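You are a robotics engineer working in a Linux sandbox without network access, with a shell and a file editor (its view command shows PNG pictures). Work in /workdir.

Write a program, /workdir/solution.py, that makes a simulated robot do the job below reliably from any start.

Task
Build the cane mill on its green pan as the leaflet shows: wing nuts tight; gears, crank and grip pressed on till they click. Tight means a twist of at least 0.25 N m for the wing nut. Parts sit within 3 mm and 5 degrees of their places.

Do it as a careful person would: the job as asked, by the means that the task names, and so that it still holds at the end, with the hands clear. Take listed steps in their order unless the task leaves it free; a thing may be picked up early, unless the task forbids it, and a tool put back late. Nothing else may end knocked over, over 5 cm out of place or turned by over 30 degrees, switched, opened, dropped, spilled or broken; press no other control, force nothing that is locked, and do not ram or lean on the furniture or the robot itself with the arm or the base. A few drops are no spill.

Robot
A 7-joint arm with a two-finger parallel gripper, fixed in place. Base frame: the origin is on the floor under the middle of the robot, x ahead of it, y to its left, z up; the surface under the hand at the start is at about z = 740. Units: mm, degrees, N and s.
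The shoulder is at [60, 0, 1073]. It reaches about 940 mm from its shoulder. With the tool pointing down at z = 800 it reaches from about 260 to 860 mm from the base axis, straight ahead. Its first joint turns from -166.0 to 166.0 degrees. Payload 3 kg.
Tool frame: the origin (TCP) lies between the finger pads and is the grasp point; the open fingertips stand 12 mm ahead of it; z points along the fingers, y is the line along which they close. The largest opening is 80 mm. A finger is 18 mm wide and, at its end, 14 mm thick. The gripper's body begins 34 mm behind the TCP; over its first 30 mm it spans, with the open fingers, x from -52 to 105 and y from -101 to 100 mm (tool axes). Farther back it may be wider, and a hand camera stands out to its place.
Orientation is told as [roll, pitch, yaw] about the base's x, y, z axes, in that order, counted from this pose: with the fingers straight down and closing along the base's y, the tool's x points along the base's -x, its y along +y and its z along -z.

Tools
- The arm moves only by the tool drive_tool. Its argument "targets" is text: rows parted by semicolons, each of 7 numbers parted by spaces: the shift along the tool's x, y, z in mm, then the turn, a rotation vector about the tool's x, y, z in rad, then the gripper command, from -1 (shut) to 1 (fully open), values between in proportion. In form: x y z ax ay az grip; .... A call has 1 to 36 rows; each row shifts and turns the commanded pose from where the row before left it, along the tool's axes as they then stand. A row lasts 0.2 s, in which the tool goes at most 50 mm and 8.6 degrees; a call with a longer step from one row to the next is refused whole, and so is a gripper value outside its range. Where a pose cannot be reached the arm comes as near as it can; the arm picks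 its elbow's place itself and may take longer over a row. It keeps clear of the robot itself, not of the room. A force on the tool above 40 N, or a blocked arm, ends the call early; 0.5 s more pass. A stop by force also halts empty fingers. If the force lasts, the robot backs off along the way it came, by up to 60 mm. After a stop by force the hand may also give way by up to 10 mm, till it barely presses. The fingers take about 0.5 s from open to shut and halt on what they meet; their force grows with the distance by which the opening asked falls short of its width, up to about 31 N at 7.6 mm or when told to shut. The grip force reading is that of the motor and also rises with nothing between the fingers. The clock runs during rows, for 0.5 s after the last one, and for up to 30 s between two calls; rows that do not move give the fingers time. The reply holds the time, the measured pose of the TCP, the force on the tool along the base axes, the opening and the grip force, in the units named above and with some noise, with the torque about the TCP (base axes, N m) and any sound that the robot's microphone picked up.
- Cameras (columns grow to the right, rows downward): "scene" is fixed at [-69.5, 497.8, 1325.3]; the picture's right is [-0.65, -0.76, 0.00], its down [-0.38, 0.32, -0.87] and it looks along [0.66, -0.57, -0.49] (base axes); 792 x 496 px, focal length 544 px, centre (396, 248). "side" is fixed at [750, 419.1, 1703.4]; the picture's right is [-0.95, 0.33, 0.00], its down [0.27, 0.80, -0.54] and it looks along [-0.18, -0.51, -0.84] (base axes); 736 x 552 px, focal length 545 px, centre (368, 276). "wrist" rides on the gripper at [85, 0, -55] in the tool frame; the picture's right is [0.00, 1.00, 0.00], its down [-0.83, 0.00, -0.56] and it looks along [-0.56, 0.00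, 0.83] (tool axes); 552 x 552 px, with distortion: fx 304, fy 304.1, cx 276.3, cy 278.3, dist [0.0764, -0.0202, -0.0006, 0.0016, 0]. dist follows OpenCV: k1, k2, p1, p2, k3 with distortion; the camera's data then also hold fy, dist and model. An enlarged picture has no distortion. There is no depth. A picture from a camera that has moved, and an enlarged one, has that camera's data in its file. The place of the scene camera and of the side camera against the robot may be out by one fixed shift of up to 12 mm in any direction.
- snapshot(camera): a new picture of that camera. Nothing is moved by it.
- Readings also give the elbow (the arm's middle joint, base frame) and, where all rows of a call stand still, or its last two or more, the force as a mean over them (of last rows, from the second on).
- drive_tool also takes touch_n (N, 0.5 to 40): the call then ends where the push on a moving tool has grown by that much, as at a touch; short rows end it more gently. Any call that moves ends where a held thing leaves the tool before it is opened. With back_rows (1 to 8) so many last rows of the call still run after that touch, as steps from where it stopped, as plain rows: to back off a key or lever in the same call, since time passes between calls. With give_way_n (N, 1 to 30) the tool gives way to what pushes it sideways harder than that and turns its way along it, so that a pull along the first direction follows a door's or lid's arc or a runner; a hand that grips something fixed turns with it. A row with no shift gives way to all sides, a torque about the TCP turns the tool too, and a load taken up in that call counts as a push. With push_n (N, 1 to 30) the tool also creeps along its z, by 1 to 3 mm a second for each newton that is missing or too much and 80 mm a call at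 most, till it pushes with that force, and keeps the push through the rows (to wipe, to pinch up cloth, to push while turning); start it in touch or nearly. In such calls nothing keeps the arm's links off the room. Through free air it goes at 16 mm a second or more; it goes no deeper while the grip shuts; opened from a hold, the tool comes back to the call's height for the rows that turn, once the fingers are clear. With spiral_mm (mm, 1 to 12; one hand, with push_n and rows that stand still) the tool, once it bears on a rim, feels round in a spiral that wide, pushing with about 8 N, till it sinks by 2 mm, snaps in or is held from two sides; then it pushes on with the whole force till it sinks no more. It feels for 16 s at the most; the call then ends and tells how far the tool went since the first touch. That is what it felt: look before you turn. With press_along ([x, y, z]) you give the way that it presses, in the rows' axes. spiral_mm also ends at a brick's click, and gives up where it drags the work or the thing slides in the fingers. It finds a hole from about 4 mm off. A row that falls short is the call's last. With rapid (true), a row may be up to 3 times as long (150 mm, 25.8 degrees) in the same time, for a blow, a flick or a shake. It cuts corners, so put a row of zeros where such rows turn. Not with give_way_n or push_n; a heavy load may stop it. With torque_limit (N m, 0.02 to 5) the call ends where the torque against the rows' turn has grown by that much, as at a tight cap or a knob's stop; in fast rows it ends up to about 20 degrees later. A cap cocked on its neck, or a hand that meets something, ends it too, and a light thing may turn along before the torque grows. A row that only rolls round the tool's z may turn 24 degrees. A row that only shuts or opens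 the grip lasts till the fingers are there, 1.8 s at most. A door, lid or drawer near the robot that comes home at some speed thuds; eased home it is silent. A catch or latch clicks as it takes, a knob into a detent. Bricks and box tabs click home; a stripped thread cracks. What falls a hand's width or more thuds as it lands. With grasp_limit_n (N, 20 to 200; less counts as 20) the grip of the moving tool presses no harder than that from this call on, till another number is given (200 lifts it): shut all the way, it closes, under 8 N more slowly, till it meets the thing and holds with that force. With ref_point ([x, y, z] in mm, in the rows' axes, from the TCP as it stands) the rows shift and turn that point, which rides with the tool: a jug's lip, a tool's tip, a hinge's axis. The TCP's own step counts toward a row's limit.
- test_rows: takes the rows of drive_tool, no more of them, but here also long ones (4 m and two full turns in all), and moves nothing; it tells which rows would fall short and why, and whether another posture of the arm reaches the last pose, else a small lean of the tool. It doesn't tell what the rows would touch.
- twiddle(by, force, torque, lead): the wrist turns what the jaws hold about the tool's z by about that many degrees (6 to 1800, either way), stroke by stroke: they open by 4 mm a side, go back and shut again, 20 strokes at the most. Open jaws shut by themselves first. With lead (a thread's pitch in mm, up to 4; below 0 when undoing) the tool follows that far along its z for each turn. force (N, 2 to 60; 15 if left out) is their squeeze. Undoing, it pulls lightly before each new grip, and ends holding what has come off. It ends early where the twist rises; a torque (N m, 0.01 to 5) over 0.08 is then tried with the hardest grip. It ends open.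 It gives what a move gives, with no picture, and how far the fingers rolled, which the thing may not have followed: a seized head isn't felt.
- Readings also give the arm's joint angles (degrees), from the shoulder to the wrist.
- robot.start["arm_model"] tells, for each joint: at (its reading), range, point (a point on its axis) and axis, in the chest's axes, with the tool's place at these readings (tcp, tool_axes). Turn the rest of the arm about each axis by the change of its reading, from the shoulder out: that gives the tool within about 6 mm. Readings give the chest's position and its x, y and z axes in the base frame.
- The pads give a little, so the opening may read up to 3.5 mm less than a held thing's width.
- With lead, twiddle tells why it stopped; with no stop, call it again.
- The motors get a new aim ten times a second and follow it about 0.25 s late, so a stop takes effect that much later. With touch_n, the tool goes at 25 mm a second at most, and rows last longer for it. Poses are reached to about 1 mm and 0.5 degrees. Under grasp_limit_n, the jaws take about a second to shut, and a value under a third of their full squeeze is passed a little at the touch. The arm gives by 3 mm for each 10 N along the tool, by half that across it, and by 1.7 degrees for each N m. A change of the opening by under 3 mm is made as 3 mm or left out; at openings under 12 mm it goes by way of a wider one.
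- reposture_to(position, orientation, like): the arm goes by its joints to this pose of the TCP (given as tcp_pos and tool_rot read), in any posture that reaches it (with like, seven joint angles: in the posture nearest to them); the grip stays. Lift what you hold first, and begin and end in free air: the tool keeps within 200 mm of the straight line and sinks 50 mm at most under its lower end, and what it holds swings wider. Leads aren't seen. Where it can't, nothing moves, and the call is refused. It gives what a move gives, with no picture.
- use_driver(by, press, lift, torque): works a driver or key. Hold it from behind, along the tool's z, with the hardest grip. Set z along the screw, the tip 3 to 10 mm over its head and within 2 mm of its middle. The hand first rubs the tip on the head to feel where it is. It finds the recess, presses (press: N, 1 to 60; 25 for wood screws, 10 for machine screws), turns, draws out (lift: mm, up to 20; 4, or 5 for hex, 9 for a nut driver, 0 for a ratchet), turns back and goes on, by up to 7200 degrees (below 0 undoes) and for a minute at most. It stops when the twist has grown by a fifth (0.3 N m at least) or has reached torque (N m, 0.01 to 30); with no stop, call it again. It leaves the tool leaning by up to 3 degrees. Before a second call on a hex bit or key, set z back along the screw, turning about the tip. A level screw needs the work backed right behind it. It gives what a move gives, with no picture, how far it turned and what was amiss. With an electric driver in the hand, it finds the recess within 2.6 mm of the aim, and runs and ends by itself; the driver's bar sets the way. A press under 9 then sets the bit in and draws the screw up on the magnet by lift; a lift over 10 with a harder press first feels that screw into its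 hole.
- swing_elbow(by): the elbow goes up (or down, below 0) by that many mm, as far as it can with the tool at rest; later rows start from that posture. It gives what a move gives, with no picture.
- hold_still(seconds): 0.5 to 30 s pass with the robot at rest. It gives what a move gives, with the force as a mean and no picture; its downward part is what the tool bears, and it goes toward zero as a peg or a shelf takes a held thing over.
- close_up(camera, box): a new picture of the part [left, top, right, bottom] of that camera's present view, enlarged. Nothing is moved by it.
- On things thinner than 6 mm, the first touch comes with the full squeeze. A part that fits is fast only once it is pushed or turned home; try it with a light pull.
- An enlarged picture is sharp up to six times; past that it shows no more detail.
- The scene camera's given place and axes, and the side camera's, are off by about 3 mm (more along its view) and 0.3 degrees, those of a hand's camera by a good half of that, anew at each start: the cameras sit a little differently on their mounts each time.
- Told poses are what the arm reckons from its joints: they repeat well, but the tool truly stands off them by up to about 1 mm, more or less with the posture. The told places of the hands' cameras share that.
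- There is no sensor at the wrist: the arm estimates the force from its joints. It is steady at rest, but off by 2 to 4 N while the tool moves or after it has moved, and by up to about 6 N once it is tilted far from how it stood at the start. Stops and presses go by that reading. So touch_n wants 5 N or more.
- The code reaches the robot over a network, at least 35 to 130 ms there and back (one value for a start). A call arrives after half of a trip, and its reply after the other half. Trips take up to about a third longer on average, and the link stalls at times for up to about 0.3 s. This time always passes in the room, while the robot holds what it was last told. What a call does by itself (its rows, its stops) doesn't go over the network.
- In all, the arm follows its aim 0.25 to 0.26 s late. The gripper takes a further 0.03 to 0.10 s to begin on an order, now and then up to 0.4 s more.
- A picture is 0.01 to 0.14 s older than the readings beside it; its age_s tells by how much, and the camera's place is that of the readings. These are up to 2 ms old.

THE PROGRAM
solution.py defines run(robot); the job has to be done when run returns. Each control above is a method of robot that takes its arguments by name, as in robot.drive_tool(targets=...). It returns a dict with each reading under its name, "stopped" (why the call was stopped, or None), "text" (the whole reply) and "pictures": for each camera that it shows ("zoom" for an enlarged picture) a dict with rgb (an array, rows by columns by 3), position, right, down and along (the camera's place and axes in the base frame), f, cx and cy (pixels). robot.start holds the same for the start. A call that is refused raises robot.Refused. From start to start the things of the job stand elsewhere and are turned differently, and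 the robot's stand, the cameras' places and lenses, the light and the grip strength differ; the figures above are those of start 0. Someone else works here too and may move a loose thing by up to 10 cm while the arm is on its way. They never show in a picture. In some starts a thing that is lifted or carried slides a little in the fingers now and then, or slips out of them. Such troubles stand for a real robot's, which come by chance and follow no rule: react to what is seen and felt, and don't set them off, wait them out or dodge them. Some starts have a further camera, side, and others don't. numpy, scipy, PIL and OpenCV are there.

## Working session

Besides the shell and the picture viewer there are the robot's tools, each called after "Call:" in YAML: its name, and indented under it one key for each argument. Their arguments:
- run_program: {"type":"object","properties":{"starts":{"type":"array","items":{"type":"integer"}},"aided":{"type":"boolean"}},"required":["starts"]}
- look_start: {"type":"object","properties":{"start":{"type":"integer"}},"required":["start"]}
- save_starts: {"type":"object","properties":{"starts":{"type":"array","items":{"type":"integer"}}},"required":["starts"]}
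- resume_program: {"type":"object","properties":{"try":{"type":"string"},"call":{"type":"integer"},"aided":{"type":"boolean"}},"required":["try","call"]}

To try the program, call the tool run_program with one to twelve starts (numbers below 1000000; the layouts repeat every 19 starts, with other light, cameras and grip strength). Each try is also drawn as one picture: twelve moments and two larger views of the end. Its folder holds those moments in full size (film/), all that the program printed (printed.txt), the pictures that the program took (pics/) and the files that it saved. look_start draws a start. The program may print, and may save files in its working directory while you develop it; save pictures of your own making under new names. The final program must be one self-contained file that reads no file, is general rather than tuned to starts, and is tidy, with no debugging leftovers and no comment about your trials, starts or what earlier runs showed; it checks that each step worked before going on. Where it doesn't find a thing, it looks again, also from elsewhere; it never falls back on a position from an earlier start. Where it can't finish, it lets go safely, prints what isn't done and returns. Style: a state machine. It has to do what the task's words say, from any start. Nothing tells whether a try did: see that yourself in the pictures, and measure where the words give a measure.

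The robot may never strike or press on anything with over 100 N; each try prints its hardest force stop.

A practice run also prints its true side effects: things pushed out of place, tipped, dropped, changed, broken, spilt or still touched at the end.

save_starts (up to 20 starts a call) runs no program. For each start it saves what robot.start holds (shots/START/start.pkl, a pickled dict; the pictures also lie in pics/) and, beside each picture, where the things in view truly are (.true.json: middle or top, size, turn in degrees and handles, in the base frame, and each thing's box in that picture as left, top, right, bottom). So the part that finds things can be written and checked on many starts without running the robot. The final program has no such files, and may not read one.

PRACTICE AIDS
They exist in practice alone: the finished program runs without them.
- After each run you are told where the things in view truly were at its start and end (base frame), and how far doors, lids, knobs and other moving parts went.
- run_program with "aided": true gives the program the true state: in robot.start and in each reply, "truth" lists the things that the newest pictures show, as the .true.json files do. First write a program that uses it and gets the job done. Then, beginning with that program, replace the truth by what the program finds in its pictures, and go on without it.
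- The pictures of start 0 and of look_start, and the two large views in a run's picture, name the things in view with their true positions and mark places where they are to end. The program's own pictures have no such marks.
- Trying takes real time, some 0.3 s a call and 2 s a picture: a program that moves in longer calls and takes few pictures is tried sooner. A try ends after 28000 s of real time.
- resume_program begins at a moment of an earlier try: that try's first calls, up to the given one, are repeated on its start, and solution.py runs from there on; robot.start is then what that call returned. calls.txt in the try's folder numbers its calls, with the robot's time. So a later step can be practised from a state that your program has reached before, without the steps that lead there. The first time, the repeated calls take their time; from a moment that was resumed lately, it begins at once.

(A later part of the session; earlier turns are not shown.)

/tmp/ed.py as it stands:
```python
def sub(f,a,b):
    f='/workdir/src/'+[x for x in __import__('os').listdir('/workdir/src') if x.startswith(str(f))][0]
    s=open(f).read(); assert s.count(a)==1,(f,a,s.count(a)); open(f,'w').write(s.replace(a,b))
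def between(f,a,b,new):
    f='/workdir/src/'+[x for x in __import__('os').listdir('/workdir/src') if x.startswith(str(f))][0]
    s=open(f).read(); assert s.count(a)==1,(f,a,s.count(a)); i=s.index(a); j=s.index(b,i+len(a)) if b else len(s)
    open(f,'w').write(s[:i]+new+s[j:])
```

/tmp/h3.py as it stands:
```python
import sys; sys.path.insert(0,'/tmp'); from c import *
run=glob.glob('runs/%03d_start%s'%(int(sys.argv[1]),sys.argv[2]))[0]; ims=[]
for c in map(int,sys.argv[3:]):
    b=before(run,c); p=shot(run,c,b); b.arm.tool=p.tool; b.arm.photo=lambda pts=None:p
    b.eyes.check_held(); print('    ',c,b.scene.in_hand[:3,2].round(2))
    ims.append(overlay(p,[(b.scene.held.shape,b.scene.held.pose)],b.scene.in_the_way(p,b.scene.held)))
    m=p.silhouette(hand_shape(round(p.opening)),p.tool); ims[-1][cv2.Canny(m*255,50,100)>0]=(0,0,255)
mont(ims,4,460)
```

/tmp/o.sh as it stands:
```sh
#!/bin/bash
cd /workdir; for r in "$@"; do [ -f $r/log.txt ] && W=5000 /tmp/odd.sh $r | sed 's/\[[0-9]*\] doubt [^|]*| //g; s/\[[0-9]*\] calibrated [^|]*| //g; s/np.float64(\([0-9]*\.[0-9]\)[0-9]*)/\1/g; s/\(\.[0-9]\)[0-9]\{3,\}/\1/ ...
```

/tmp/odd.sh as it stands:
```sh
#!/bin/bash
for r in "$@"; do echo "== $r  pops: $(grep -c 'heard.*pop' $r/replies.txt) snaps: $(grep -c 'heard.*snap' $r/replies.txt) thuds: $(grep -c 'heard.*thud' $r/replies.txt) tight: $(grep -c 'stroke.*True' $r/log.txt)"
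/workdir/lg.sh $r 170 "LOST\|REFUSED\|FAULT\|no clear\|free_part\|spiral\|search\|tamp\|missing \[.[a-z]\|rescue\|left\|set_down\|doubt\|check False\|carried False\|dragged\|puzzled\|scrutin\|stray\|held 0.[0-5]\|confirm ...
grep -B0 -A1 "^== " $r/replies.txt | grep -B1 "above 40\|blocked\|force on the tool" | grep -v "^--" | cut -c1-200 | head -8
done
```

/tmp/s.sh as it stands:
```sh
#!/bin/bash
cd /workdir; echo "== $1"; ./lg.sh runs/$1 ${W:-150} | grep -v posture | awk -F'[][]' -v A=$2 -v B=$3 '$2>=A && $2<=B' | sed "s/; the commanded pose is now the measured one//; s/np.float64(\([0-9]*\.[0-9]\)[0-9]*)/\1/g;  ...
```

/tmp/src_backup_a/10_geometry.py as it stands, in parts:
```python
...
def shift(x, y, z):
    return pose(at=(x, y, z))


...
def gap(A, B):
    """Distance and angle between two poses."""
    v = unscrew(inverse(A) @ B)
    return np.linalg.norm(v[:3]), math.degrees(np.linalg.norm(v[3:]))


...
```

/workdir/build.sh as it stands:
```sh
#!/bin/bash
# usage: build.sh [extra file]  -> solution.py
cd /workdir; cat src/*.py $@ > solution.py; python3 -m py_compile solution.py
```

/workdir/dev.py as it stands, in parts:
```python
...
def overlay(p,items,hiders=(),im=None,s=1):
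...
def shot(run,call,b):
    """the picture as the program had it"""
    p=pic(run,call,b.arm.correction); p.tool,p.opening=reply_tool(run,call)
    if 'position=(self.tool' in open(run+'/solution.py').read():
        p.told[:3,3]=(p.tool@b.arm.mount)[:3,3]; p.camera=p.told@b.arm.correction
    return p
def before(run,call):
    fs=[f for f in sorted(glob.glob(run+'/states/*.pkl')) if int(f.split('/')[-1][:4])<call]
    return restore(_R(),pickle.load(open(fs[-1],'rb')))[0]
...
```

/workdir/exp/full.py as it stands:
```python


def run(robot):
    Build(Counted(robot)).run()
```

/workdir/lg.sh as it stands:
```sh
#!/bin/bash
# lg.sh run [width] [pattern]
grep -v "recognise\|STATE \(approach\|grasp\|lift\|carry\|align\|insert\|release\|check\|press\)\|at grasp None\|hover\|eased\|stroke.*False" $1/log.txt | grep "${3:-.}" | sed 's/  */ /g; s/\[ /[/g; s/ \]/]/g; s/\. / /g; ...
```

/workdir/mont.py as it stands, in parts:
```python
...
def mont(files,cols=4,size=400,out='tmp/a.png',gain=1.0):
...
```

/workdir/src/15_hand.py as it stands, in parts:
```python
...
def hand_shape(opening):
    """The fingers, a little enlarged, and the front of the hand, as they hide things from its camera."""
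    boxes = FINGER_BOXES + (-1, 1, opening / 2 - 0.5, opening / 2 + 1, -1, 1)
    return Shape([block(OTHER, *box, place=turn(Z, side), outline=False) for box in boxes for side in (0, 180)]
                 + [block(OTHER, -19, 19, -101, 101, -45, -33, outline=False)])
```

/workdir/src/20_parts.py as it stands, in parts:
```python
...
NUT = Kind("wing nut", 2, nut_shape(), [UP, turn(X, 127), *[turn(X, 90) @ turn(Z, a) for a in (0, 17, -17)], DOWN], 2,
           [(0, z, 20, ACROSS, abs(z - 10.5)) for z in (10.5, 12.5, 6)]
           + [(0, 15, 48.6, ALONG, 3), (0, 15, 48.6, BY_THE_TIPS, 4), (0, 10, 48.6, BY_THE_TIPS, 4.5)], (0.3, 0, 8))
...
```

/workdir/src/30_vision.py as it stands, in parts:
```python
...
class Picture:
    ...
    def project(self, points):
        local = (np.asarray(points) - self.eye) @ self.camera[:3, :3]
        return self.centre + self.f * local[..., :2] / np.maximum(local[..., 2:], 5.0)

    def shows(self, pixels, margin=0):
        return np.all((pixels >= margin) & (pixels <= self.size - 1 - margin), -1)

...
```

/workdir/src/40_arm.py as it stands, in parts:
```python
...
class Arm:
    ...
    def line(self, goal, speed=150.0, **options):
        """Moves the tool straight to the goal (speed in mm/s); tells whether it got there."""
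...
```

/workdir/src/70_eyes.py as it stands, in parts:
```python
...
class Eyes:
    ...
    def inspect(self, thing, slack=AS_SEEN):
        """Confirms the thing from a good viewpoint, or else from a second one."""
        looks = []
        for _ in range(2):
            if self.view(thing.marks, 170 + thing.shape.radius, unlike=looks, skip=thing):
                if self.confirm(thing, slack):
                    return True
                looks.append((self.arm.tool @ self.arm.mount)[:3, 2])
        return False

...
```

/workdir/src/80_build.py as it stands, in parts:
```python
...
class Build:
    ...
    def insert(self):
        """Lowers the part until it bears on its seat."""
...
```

View /workdir/tmp/a.png

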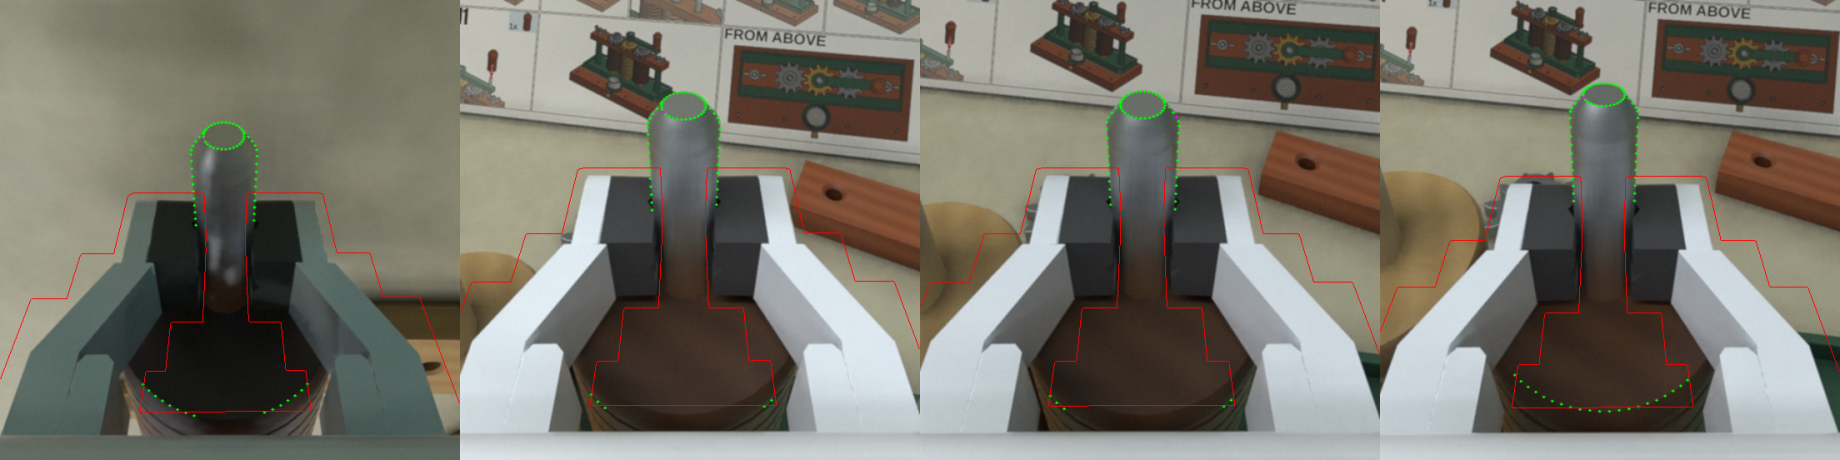

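```bash
cd /workdir; sed -i 's/block(OTHER, -19, 19, -101, 101, -45, -33, outline=False)/block(OTHER, -17, 17, -101, 101, -45, -34.5, outline=False)/' src/15_hand.py; python3 /tmp/h3.py 30 37 165 171 176 196
```

```text
  held 0.85 [-0.57  0.04  0.08] [-0.08  0.25 -0.42]
     165 [ 1. -0.  0.]
  held 0.81 [-0.4  -0.27  0.33] [ 0.05 -0.19  0.54]
     171 [ 1.   -0.    0.08]
  held 0.81 [-0.39 -0.06  0.14] [0.07 0.43 0.41]
     176 [1.   0.   0.08]
  held 0.82 [ 4.47  0.59 -0.16] [ 0.02 -1.49 -0.23]
     196 [ 1.  -0.   0.1]
```

View /workdir/tmp/a.png

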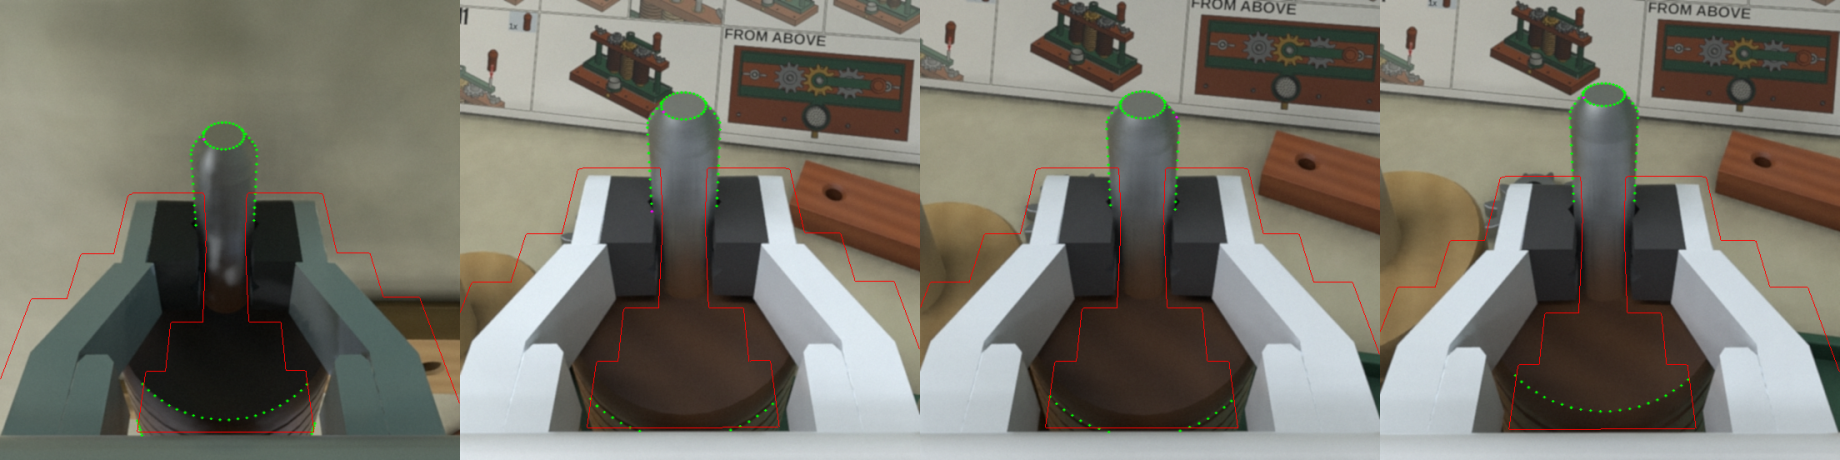

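```bash
cd /workdir; ./build.sh exp/devlog.py exp/full.py
```

```text
(no output)
```

Call:
run_program:
  starts: [39,40,41,42,44,45,46,47]
  aided: true

```text
start 39: the program ran to its end; ended at 1002 s after 636 calls; force stops 0; side effects: none; picture: runs/031_start39/film.png
truly, at the start (base frame, mm): side roller middle [573.0, 569.0, 810.0], turned -25.0 degrees; side roller middle [734.0, 491.0, 810.0], turned -81.0 degrees; drive roller middle [353.0, 357.0, 822.0], turned 14.0 degrees; spacer sleeve middle [528.0, 474.0, 796.0], turned -89.0 degrees; spacer sleeve middle [529.0, 394.0, 796.0], turned -89.0 degrees; mill bridge middle [715.0, -315.0, 750.0], turned -88.0 degrees; juice strainer middle [402.0, 171.0, 756.0], turned 153.0 degrees; wing nut middle [740.0, 354.0, 751.0], turned -128.0 degrees; wing nut middle [696.0, 11.0, 751.0], turned 135.0 degrees; brass gear middle [526.0, -302.0, 754.0], turned -124.0 degrees; steel gear middle [350.0, -222.0, 752.0], turned -138.0 degrees; steel gear middle [626.0, -466.0, 752.0], turned -117.0 degrees; mill crank middle [341.0, -75.0, 752.0], turned 57.0 degrees; crank grip middle [718.0, -88.0, 754.0], turned 96.0 degrees
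truly, at the end (base frame, mm): side roller middle [582.0, 106.0, 852.0], turned 156.0 degrees; side roller middle [582.0, -6.0, 852.0], turned 28.0 degrees; drive roller middle [582.0, 50.0, 865.0], turned -106.0 degrees; spacer sleeve middle [581.0, -75.0, 828.0], turned 11.0 degrees; spacer sleeve middle [583.0, 175.0, 828.0], turned -148.0 degrees; mill bridge middle [582.0, 50.0, 886.0], turned 90.0 degrees; juice strainer middle [512.0, 50.0, 786.0], turned 126.0 degrees; wing nut middle [582.0, -75.0, 907.0], turned -60.0 degrees; wing nut middle [582.0, 175.0, 907.0], turned 55.0 degrees; brass gear middle [583.0, 49.0, 911.0], turned 74.0 degrees; steel gear middle [583.0, 106.0, 910.0], turned -26.0 degrees; steel gear middle [582.0, -6.0, 910.0], turned -156.0 degrees; mill crank middle [583.0, -5.0, 947.0], turned -90.0 degrees; crank grip middle [583.0, -62.0, 966.0], turned -7.0 degrees
Done.

start 40: the program ran to its end; ended at 1128 s after 737 calls; force stops 0; side effects: none; picture: runs/031_start40/film.png
truly, at the start (base frame, mm): side roller middle [575.0, 561.0, 810.0], turned -66.0 degrees; side roller middle [757.0, 240.0, 767.0], turned -93.0 degrees; drive roller middle [796.0, 302.0, 822.0], turned 164.0 degrees; spacer sleeve middle [562.0, 425.0, 796.0], turned -90.0 degrees; spacer sleeve middle [562.0, 345.0, 796.0], turned -90.0 degrees; mill bridge middle [651.0, -478.0, 750.0], turned 62.0 degrees; juice strainer middle [448.0, 428.0, 756.0], turned 46.0 degrees; wing nut middle [691.0, 129.0, 751.0], turned 3.0 degrees; wing nut middle [730.0, 78.0, 751.0], turned -133.0 degrees; brass gear middle [447.0, -222.0, 754.0], turned 90.0 degrees; steel gear middle [356.0, -414.0, 752.0], turned 147.0 degrees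; steel gear middle [386.0, -35.0, 752.0], turned -129.0 degrees; mill crank middle [707.0, -61.0, 752.0], turned 69.0 degrees; crank grip middle [636.0, -192.0, 754.0], turned -106.0 degrees; roller rack middle [635.0, 311.0, 749.0], turned -91.0 degrees
truly, at the end (base frame, mm): side roller middle [582.0, -56.0, 852.0], turned 32.0 degrees; side roller middle [582.0, 56.0, 852.0], turned -114.0 degrees; drive roller middle [582.0, 0.0, 865.0], turned -32.0 degrees; spacer sleeve middle [582.0, -124.0, 828.0], turned 9.0 degrees; spacer sleeve middle [582.0, 125.0, 828.0], turned 147.0 degrees; mill bridge middle [582.0, 0.0, 886.0], turned -90.0 degrees; juice strainer middle [511.0, 0.0, 786.0], turned 171.0 degrees; wing nut middle [582.0, 125.0, 907.0], turned -24.0 degrees; wing nut middle [582.0, -125.0, 907.0], turned 53.0 degrees; brass gear middle [582.0, -1.0, 911.0], turned -123.0 degrees; steel gear middle [582.0, 56.0, 910.0], turned 172.0 degrees; steel gear middle [582.0, -56.0, 910.0], turned 172.0 degrees; mill crank middle [583.0, -55.0, 946.0], turned -90.0 degrees; crank grip middle [583.0, -112.0, 966.0], turned -52.0 degrees
Done.

start 41: the program ran to its end; ended at 957 s after 668 calls; force stops 0; side effects: none; picture: runs/031_start41/film.png
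truly, at the start (base frame, mm): side roller middle [536.0, 558.0, 810.0], turned 119.0 degrees; side roller middle [822.0, 397.0, 810.0], turned 133.0 degrees; drive roller middle [785.0, 93.0, 822.0], turned -59.0 degrees; spacer sleeve middle [617.0, 460.0, 796.0], turned -100.0 degrees; spacer sleeve middle [602.0, 382.0, 796.0], turned -100.0 degrees; mill bridge middle [701.0, -282.0, 750.0], turned -94.0 degrees; juice strainer middle [470.0, 258.0, 756.0], turned -143.0 degrees; wing nut middle [400.0, 201.0, 751.0], turned -141.0 degrees; wing nut middle [528.0, 419.0, 751.0], turned 108.0 degrees; brass gear middle [469.0, -416.0, 754.0], turned 171.0 degrees; steel gear middle [502.0, -137.0, 752.0], turned -14.0 degrees; steel gear middle [463.0, 6.0, 752.0], turned 18.0 degrees; mill crank middle [812.0, -310.0, 752.0], turned 72.0 degrees; crank grip middle [393.0, -286.0, 754.0], turned -81.0 degrees
truly, at the end (base frame, mm): side roller middle [632.0, 156.0, 852.0], turned 133.0 degrees; side roller middle [632.0, 44.0, 852.0], turned -134.0 degrees; drive roller middle [632.0, 99.0, 865.0], turned 58.0 degrees; spacer sleeve middle [632.0, -25.0, 828.0], turned -35.0 degrees; spacer sleeve middle [632.0, 225.0, 828.0], turned -34.0 degrees; mill bridge middle [632.0, 99.0, 886.0], turned 90.0 degrees; juice strainer middle [561.0, 100.0, 786.0], turned 112.0 degrees; wing nut middle [632.0, 225.0, 907.0], turned -46.0 degrees; wing nut middle [632.0, -25.0, 907.0], turned -79.0 degrees; brass gear middle [632.0, 98.0, 911.0], turned -154.0 degrees; steel gear middle [632.0, 43.0, 910.0], turned -58.0 degrees; steel gear middle [633.0, 156.0, 910.0], turned 73.0 degrees; mill crank middle [632.0, 44.0, 946.0], turned -90.0 degrees; crank grip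 middle [632.0, -12.0, 966.0], turned -40.0 degrees
Done.

start 42: the program ran to its end; ended at 941 s after 628 calls; force stops 0; side effects: none; picture: runs/031_start42/film.png
truly, at the start (base frame, mm): side roller middle [556.0, 314.0, 810.0], turned 91.0 degrees; side roller middle [444.0, 128.0, 810.0], turned 146.0 degrees; drive roller middle [758.0, 226.0, 822.0], turned -47.0 degrees; spacer sleeve middle [610.0, 527.0, 796.0], turned -91.0 degrees; spacer sleeve middle [609.0, 447.0, 796.0], turned -91.0 degrees; mill bridge middle [685.0, -242.0, 750.0], turned -85.0 degrees; juice strainer middle [409.0, 295.0, 756.0], turned 20.0 degrees; wing nut middle [563.0, 627.0, 751.0], turned 146.0 degrees; wing nut middle [726.0, 122.0, 751.0], turned 166.0 degrees; brass gear middle [594.0, -321.0, 754.0], turned 174.0 degrees; steel gear middle [777.0, 34.0, 752.0], turned 24.0 degrees; steel gear middle [482.0, -14.0, 752.0], turned -66.0 degrees; mill crank middle [582.0, -170.0, 761.0], turned -106.0 degrees; crank grip middle [470.0, -132.0, 754.0], turned 78.0 degrees
truly, at the end (base frame, mm): side roller middle [632.0, 44.0, 852.0], turned 85.0 degrees; side roller middle [632.0, 156.0, 852.0], turned 170.0 degrees; drive roller middle [632.0, 99.0, 865.0], turned 171.0 degrees; spacer sleeve middle [632.0, -25.0, 828.0], turned -105.0 degrees; spacer sleeve middle [632.0, 225.0, 828.0], turned 84.0 degrees; mill bridge middle [632.0, 99.0, 886.0], turned 90.0 degrees; juice strainer middle [561.0, 99.0, 786.0], turned 83.0 degrees; wing nut middle [632.0, -25.0, 907.0], turned 57.0 degrees; wing nut middle [632.0, 225.0, 907.0], turned 169.0 degrees; brass gear middle [632.0, 99.0, 911.0], turned 106.0 degrees; steel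 gear middle [633.0, 44.0, 910.0], turned 9.0 degrees; steel gear middle [633.0, 156.0, 910.0], turned 41.0 degrees; mill crank middle [633.0, 44.0, 946.0], turned -90.0 degrees; crank grip middle [633.0, -13.0, 966.0], turned -41.0 degrees
Done.

start 44: the program ran to its end; ended at 1029 s after 735 calls; force stops 0; side effects: none; picture: runs/031_start44/film.png
truly, at the start (base frame, mm): side roller middle [429.0, 312.0, 810.0], turned 85.0 degrees; side roller middle [757.0, 131.0, 810.0], turned -13.0 degrees; drive roller middle [756.0, 215.0, 822.0], turned 103.0 degrees; spacer sleeve middle [558.0, 394.0, 796.0], turned -107.0 degrees; spacer sleeve middle [534.0, 318.0, 796.0], turned -107.0 degrees; mill bridge middle [827.0, -321.0, 750.0], turned -74.0 degrees; juice strainer middle [698.0, 562.0, 756.0], turned -126.0 degrees; wing nut middle [436.0, 383.0, 751.0], turned -45.0 degrees; wing nut middle [599.0, 575.0, 751.0], turned 130.0 degrees; brass gear middle [622.0, -439.0, 754.0], turned 59.0 degrees; steel gear middle [380.0, -283.0, 752.0], turned 142.0 degrees; steel gear middle [539.0, -259.0, 752.0], turned -148.0 degrees; mill crank middle [519.0, -128.0, 752.0], turned 116.0 degrees; crank grip middle [440.0, -180.0, 754.0], turned 13.0 degrees
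truly, at the end (base frame, mm): side roller middle [632.0, 106.0, 852.0], turned 128.0 degrees; side roller middle [632.0, -6.0, 852.0], turned 136.0 degrees; drive roller middle [632.0, 50.0, 865.0], turned -69.0 degrees; spacer sleeve middle [632.0, -75.0, 828.0], turned -8.0 degrees; spacer sleeve middle [632.0, 175.0, 828.0], turned -169.0 degrees; mill bridge middle [633.0, 50.0, 886.0], turned -90.0 degrees; juice strainer middle [562.0, 50.0, 786.0], turned 43.0 degrees; wing nut middle [632.0, 175.0, 907.0], turned -121.0 degrees; wing nut middle [632.0, -75.0, 907.0], turned 28.0 degrees; brass gear middle [633.0, 50.0, 911.0], turned -24.0 degrees; steel gear middle [633.0, 107.0, 910.0], turned 77.0 degrees; steel gear middle [632.0, -6.0, 910.0], turned 107.0 degrees; mill crank middle [632.0, -4.0, 947.0], turned -90.0 degrees; crank grip middle [632.0, -61.0, 967.0], turned 129.0 degrees
Done.

start 45: the program ran to its end; ended at 950 s after 653 calls; force stops 0; side effects: none; picture: runs/031_start45/film.png
truly, at the start (base frame, mm): side roller middle [478.0, 389.0, 810.0], turned -116.0 degrees; side roller middle [724.0, -4.0, 810.0], turned -9.0 degrees; drive roller middle [714.0, 124.0, 822.0], turned 14.0 degrees; spacer sleeve middle [572.0, 333.0, 796.0], turned -93.0 degrees; spacer sleeve middle [567.0, 253.0, 796.0], turned -93.0 degrees; mill bridge middle [697.0, -429.0, 750.0], turned 113.0 degrees; juice strainer middle [843.0, 339.0, 756.0], turned 124.0 degrees; wing nut middle [364.0, 96.0, 751.0], turned 173.0 degrees; wing nut middle [376.0, 37.0, 751.0], turned 72.0 degrees; brass gear middle [327.0, -312.0, 754.0], turned 151.0 degrees; steel gear middle [376.0, -66.0, 752.0], turned -40.0 degrees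; steel gear middle [358.0, -196.0, 752.0], turned 22.0 degrees; mill crank middle [706.0, -177.0, 752.0], turned 39.0 degrees; crank grip middle [506.0, -474.0, 754.0], turned 5.0 degrees; peg board middle [569.0, 293.0, 754.0], turned -93.0 degrees; roller rack middle [645.0, 330.0, 749.0], turned -90.0 degrees
truly, at the end (base frame, mm): side roller middle [582.0, 56.0, 852.0], turned -117.0 degrees; side roller middle [582.0, -56.0, 852.0], turned 11.0 degrees; drive roller middle [582.0, 0.0, 865.0], turned -112.0 degrees; spacer sleeve middle [582.0, -125.0, 828.0], turned -5.0 degrees; spacer sleeve middle [582.0, 125.0, 828.0], turned 164.0 degrees; mill bridge middle [582.0, 0.0, 886.0], turned -90.0 degrees; juice strainer middle [511.0, 0.0, 786.0], turned -57.0 degrees; wing nut middle [582.0, -125.0, 907.0], turned 120.0 degrees; wing nut middle [582.0, 125.0, 907.0], turned 61.0 degrees; brass gear middle [582.0, -1.0, 911.0], turned -156.0 degrees; steel gear middle [582.0, -57.0, 910.0], turned -88.0 degrees; steel gear middle [582.0, 56.0, 910.0], turned 107.0 degrees; mill crank middle [582.0, -55.0, 947.0], turned -91.0 degrees; crank grip middle [581.0, -112.0, 966.0], turned -4.0 degrees
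Done.

start 46: the program ran to its end; ended at 1032 s after 734 calls; force stops 1, the hardest at 40 N; side effects: none; picture: runs/031_start46/film.png
truly, at the start (base frame, mm): side roller middle [481.0, 407.0, 810.0], turned 62.0 degrees; side roller middle [802.0, 323.0, 810.0], turned -121.0 degrees; drive roller middle [703.0, 479.0, 822.0], turned -120.0 degrees; spacer sleeve middle [560.0, 424.0, 796.0], turned -90.0 degrees; spacer sleeve middle [561.0, 344.0, 796.0], turned -90.0 degrees; mill bridge middle [616.0, -360.0, 750.0], turned 102.0 degrees; juice strainer middle [718.0, 125.0, 756.0], turned 38.0 degrees; wing nut middle [481.0, 249.0, 751.0], turned -129.0 degrees; wing nut middle [332.0, 224.0, 751.0], turned -127.0 degrees; brass gear middle [339.0, -444.0, 754.0], turned -28.0 degrees; steel gear middle [444.0, -193.0, 752.0], turned -8.0 degrees; steel gear middle [484.0, -296.0, 752.0], turned -177.0 degrees; mill crank middle [349.0, -16.0, 752.0], turned 118.0 degrees; crank grip middle [719.0, -368.0, 754.0], turned -113.0 degrees; peg board middle [560.0, 384.0, 754.0], turned -90.0 degrees
truly, at the end (base frame, mm): side roller middle [582.0, 56.0, 852.0], turned 13.0 degrees; side roller middle [582.0, -56.0, 852.0], turned -10.0 degrees; drive roller middle [582.0, 0.0, 865.0], turned 31.0 degrees; spacer sleeve middle [581.0, -125.0, 828.0], turned -171.0 degrees; spacer sleeve middle [582.0, 125.0, 828.0], turned 135.0 degrees; mill bridge middle [583.0, 0.0, 886.0], turned 90.0 degrees; juice strainer middle [512.0, 0.0, 786.0], turned -178.0 degrees; wing nut middle [582.0, 125.0, 907.0], turned 105.0 degrees; wing nut middle [582.0, -125.0, 907.0], turned -114.0 degrees; brass gear middle [582.0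, 0.0, 911.0], turned 136.0 degrees; steel gear middle [582.0, 56.0, 910.0], turned -120.0 degrees; steel gear middle [582.0, -55.0, 910.0], turned 78.0 degrees; mill crank middle [583.0, -54.0, 947.0], turned -90.0 degrees; crank grip middle [583.0, -111.0, 967.0], turned -93.0 degrees
Done.

start 47: the program ran to its end; ended at 999 s after 677 calls; force stops 0; side effects: none; picture: runs/031_start47/film.png
truly, at the start (base frame, mm): side roller middle [756.0, 462.0, 767.0], turned -83.0 degrees; side roller middle [727.0, 81.0, 810.0], turned -57.0 degrees; drive roller middle [766.0, 329.0, 822.0], turned -7.0 degrees; spacer sleeve middle [536.0, 395.0, 796.0], turned -98.0 degrees; spacer sleeve middle [525.0, 315.0, 796.0], turned -98.0 degrees; mill bridge middle [643.0, -384.0, 750.0], turned -88.0 degrees; juice strainer middle [327.0, 90.0, 756.0], turned 18.0 degrees; wing nut middle [357.0, 342.0, 751.0], turned -140.0 degrees; wing nut middle [436.0, 291.0, 751.0], turned -153.0 degrees; brass gear middle [426.0, -274.0, 754.0], turned 85.0 degrees; steel gear middle [696.0, -97.0, 752.0], turned 100.0 degrees; steel gear middle [400.0, -389.0, 752.0], turned 64.0 degrees; mill crank middle [286.0, -115.0, 752.0], turned -108.0 degrees; crank grip middle [761.0, -297.0, 754.0], turned -168.0 degrees
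truly, at the end (base frame, mm): side roller middle [582.0, -56.0, 852.0], turned 47.0 degrees; side roller middle [582.0, 56.0, 852.0], turned 27.0 degrees; drive roller middle [582.0, 0.0, 865.0], turned 150.0 degrees; spacer sleeve middle [582.0, -124.0, 828.0], turned -80.0 degrees; spacer sleeve middle [582.0, 125.0, 828.0], turned -124.0 degrees; mill bridge middle [583.0, 0.0, 886.0], turned -90.0 degrees; juice strainer middle [512.0, 0.0, 786.0], turned -15.0 degrees; wing nut middle [582.0, 125.0, 907.0], turned 34.0 degrees; wing nut middle [582.0, -125.0, 907.0], turned 117.0 degrees; brass gear middle [583.0, -1.0, 911.0], turned 8.0 degrees; steel gear middle [583.0, -55.0, 910.0], turned 41.0 degrees; steel gear middle [582.0, 56.0, 910.0], turned 173.0 degrees; mill crank middle [583.0, -55.0, 947.0], turned -90.0 degrees; crank grip middle [583.0, -111.0, 966.0], turned 16.0 degrees
Done.
```

```bash
cd /workdir; /tmp/o.sh runs/031_start*
```

```text
== runs/031_start39  pops: 0 snaps: 5 thuds: 0 tight: 2
== runs/031_start40  pops: 0 snaps: 5 thuds: 0 tight: 2
[135] set_down side roller | [619] set_down crank | [638] c crank 0.14 | [640] c crank 0.08 | [640] search crank | [653] scrutinised crank 0.86 0.86 (0.0, 0.0) | [700] set_down grip | 
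== runs/031_start41  pops: 0 snaps: 5 thuds: 0 tight: 2
[171] c sleeve 0.46 | [178] scrutinised sleeve 0.52 0.52 (2.7, 9.5) | [280] free_part wing nut | [287] free_part wing nut | [288] spiral | [602] set_down crank | 
== runs/031_start42  pops: 0 snaps: 5 thuds: 0 tight: 2
== runs/031_start44  pops: 0 snaps: 5 thuds: 0 tight: 2
[268] c wing nut 0.0 | [271] c wing nut 0.0 | [273] c wing nut 0.0 | [273] search wing nut | [286] scrutinised wing nut 0.85 0.85 (0.1, 0.6) | [553] LOST slip 0.0 [379.7 -282.9 817.7] | [555] search steel gear | [636] set_down crank | [644] c crank 0.43 | [689] LOST slip 0.0 [486.1 -160.6 827.6] | [691] search grip | 
== runs/031_start45  pops: 0 snaps: 5 thuds: 0 tight: 2
[586] set_down crank | [599] at grasp stopped in row 9 | 
== runs/031_start46  pops: 0 snaps: 5 thuds: 1 tight: 2
[178] LOST slip 0.0 [549.6 283.4 831.5] | [180] search sleeve | [212] c sleeve 0.43 | [279] at grasp stopped in row 9: the force on the tool passed its limit at 40 N (the readings are from after the stop) [0.7 0. | [406] free_part wing nut | [413] free_part wing nut | [414] spiral | [594] LOST slip 0.0 [476.8 -237.1 956.7] | [596] search steel gear | [639] at grasp stopped in row 10 | [648] set_down crank | [701] set_down grip | 
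== runs/031_start47  pops: 0 snaps: 5 thuds: 1 tight: 2
[142] set_down side roller | [584] set_down crank | [592] c crank 0.13 | [594] c crank 0.12 | [594] search crank | [642] set_down grip | 
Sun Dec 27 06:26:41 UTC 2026
```

```bash
cd /workdir; W=230 /tmp/s.sh 031_start46 266 296; awk '/^== 27[6-9] /,/^== 280 /' runs/031_start46/replies.txt | grep -v "^$\|chest\|elbow\|joint" | cut -c1-200; W=300 /tmp/s.sh 031_start45 594 603;  W=300 /tmp/s.sh 031_start46 630 642;
```

```text
== 031_start46
[268] confirm bridge 0.86 0.0 [-0.5 0.4 -0.3] 0.13
[268] check True 0.6 -0.35 0.13 False
[268] begin_step bridge
[268] locate_seat wing nut
[268] choose wing nut
[273] confirm wing nut 0.87 0.88 [0.4 -0.5 -0.1] 0.12
[274] move 0.9 True grasp at [0 0 13.5] w 20.0 tilt [0.1] at [481.9 249.3 750.7]
[277] confirm wing nut 0.83 0.77 [-0.1 0.1 -0.2] 0.23
[279] at grasp stopped in row 9: the force on the tool passed its limit at 40 N (the readings are from after the stop) [0.7 0.5 0.3] [-0.4 -1 -0.4]
[280] width 18.9 20.0 28.0 [-0.4 -1.1 -0.4]
[282] held 0.85 [0.4 0.3 0] [0 0.1 -0.1]
[287] carried True True tilt [0.2] 18.9 None
[288] held 0.86 [-0.1 0.2 0] [0 0 0]
[293] held 0.86 [0.1 -0.1 0] [0 0 -0.4]
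[293] inserted stopped in row 6: 1.19 8.73 0.05 [0.3 -0.8 0.7] [0 0 0.2] []
[296] confirm wing nut 0.87 0.0 [0 -0.9 -0.5] 0.53
[296] check True 0.9 8.04 0.16 False
[296] thread wing nut
== 276 drive_tool {} 1 
 clock: 392.9
tcp_pos: [482.3, 249.5, 823.1]
tool_rot: [0.1, -0.2, 51.2]
contact_force: [-1.0, -1.1, -0.8]
mean force: [-1.0, -1.18, -0.75]
ft_torque: [-0.01, -0.13, -0.08]
grip_width: 40.0
grip_force: 0.0
== 277 close_up {'camera': 'wrist', 'box': [182, 180, 373, 371]} 1 
 2.91 times; it has an f, cx and cy of its own
== 278 drive_tool {} 2 
 clock: 394.0
tcp_pos: [481.7, 249.2, 797.8]
tool_rot: [0.1, -0.1, 51.2]
contact_force: [-0.6, -0.4, 1.5]
ft_torque: [0.03, -0.08, 0.08]
grip_width: 40.0
grip_force: 0.0
== 279 drive_tool {'touch_n': 9} 9 
 clock: 396.7
tcp_pos: [481.0, 249.1, 752.4]
tool_rot: [0.1, -0.2, 51.2]
contact_force: [-0.4, -1.0, -0.4]
ft_torque: [0.06, -0.06, 0.07]
grip_width: 40.0
grip_force: 0.0
stops so far: 1, the hardest at 40 N
stopped in row 9: the force on the tool passed its limit at 40 N (the readings are from after the stop); the commanded pose is now the measured one
== 280 drive_tool {} 1 
== 031_start45
[594] move 1.0 True grasp at [0 0 25] w 30 tilt [0.1] at [373.1 -335.9 760.7]
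[597] confirm crank 0.92 0.92 [0.3 -0.5 -0.1] 0.35
[599] at grasp stopped in row 9: the force on the tool changed by as much as was asked; the commanded pose now lies on the row's line, as far along as the tool got [-0.4 -0.2 0.4] [-0.7 -0.4 2]
[600] width 29.7 30 42.7 [-1 -0.2 -0.2]
[602] held 0.93 [-0.1 -0.4 0.1] [0.2 0.1 0.3]
== 031_start46
[633] confirm crank 0.87 0.95 [-0.5 0.4 -0.2] 0.1
[634] move 7.55 False grasp at [0 2.6 26.5] w 30 tilt [30.2] at [350.2 -16.5 751.9]
[637] confirm crank 0.84 0.92 [-1 0.2 -0.4] 0.29
[639] at grasp stopped in row 10: the force on the tool changed by as much as was asked; the commanded pose now lies on the row's line, as far along as the tool got [-0.1 -0.1 -0.2] [1 -0.1 3.4]
[640] width 29.6 30 27.9 [1.2 -0.7 1.7]
[642] held 0.87 [0.4 -0.3 0.3] [-0.4 -0.1 0.1]
```

```bash
cd /workdir; python3 - <<'EOF'
import sys; sys.path.insert(0,'/tmp')
from ed import *
sub('80','''        for _ in range(2):
            if gap(arm.tool, take)[0] > 1.5:
                arm.line(take, 25, touch_n=9)
''','''        arm.line(take @ shift(0, 0, -5), 25, touch_n=9)
        for _ in range(2):
            if gap(arm.tool, take)[0] > 1.5:
                arm.line(take, 8, touch_n=9)
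''')
sub('20',"abs(z - 10.5)) for z in (10.5, 12.5, 6)]","abs(z - 11.5)) for z in (11.5, 13, 9.5, 6)]")
EOF
/tmp/s.sh 031_start41 168 186; /tmp/s.sh 031_start46 205 220; /tmp/s.sh 031_start44 640 650
cat > /tmp/o1.py <<'EOF'
import sys; sys.path.insert(0,'/tmp'); from c import *
ims=[]
for a in sys.argv[1:]:
    run,calls=a.split(':'); run='runs/'+run
    for c in map(int,calls.split(',')):
        b=before(run,c); p=shot(run,c,b)
        things=[t for t in b.scene.things if not t.fitted and p.shows(p.project(t.middle))]
        im=overlay(p,[(t.shape,t.pose) for t in things]); cv2.putText(im,'%s %d'%(run[5:],c),(5,30),0,1,(0,0,255),2); ims.append(im)
mont(ims,min(4,len(ims)),450)
EOF
python3 /tmp/o1.py 031_start41:171 031_start46:212 031_start44:644
```

```text
== 031_start41
[171] confirm sleeve 0.46 0.0 [-0.2 0.3 8.3] 2.2
[178] scrutinised sleeve 0.52 0.52 (2.7, 9.51)
[178] move 1.28 True grasp at [0 0 95] w 22 tilt [2.1] at [601.6 380.2 795.2]
[181] confirm sleeve 0.74 0.93 [-0.4 -0.1 0.5] 7.09
[184] width 20.1 22 38.7 [-0.4 -0.9 0.8]
[186] held 0.94 [0.7 1.7 -2.8] [-0.9 1.7 -0.1]
== 031_start46
[205] held 0.87 [0 0 0.3] [0 -0.5 0]
[205] inserted None 1.06 9.38 0.35 [-0.5 0.2 0.3] [0 0 0.1] []
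[208] confirm sleeve 0.92 0.0 [-0.6 -0.6 0.3] 0.19
[208] check True 0.81 0.27 0.17 False
[208] begin_step sleeve
[208] locate_seat sleeve
[208] choose sleeve
[212] confirm sleeve 0.43 0.0 [0.6 1.3 1.6] 1.09
[214] confirm sleeve 0.91 0.0 [-1.2 -1.7 1.4] 0.48
[215] move 1.25 True grasp at [0 0 95] w 22 tilt [0.1] at [560.9 424.3 795.3]
[219] confirm sleeve 0.93 0.96 [0.1 0.1 0.1] 0.35
== 031_start44
[641] choose crank
[644] confirm crank 0.43 0.63 [12.7 -13.5 0] 2.17
[646] confirm crank 0.8 0.93 [14.8 -14.9 -0.6] 0.74
[647] move 1.02 True grasp at [0 0 25] w 30 tilt [0.4] at [445.5 -402.7 760.5]
[650] confirm crank 0.91 0.92 [0.1 -0.6 -0.3] 0.66
```

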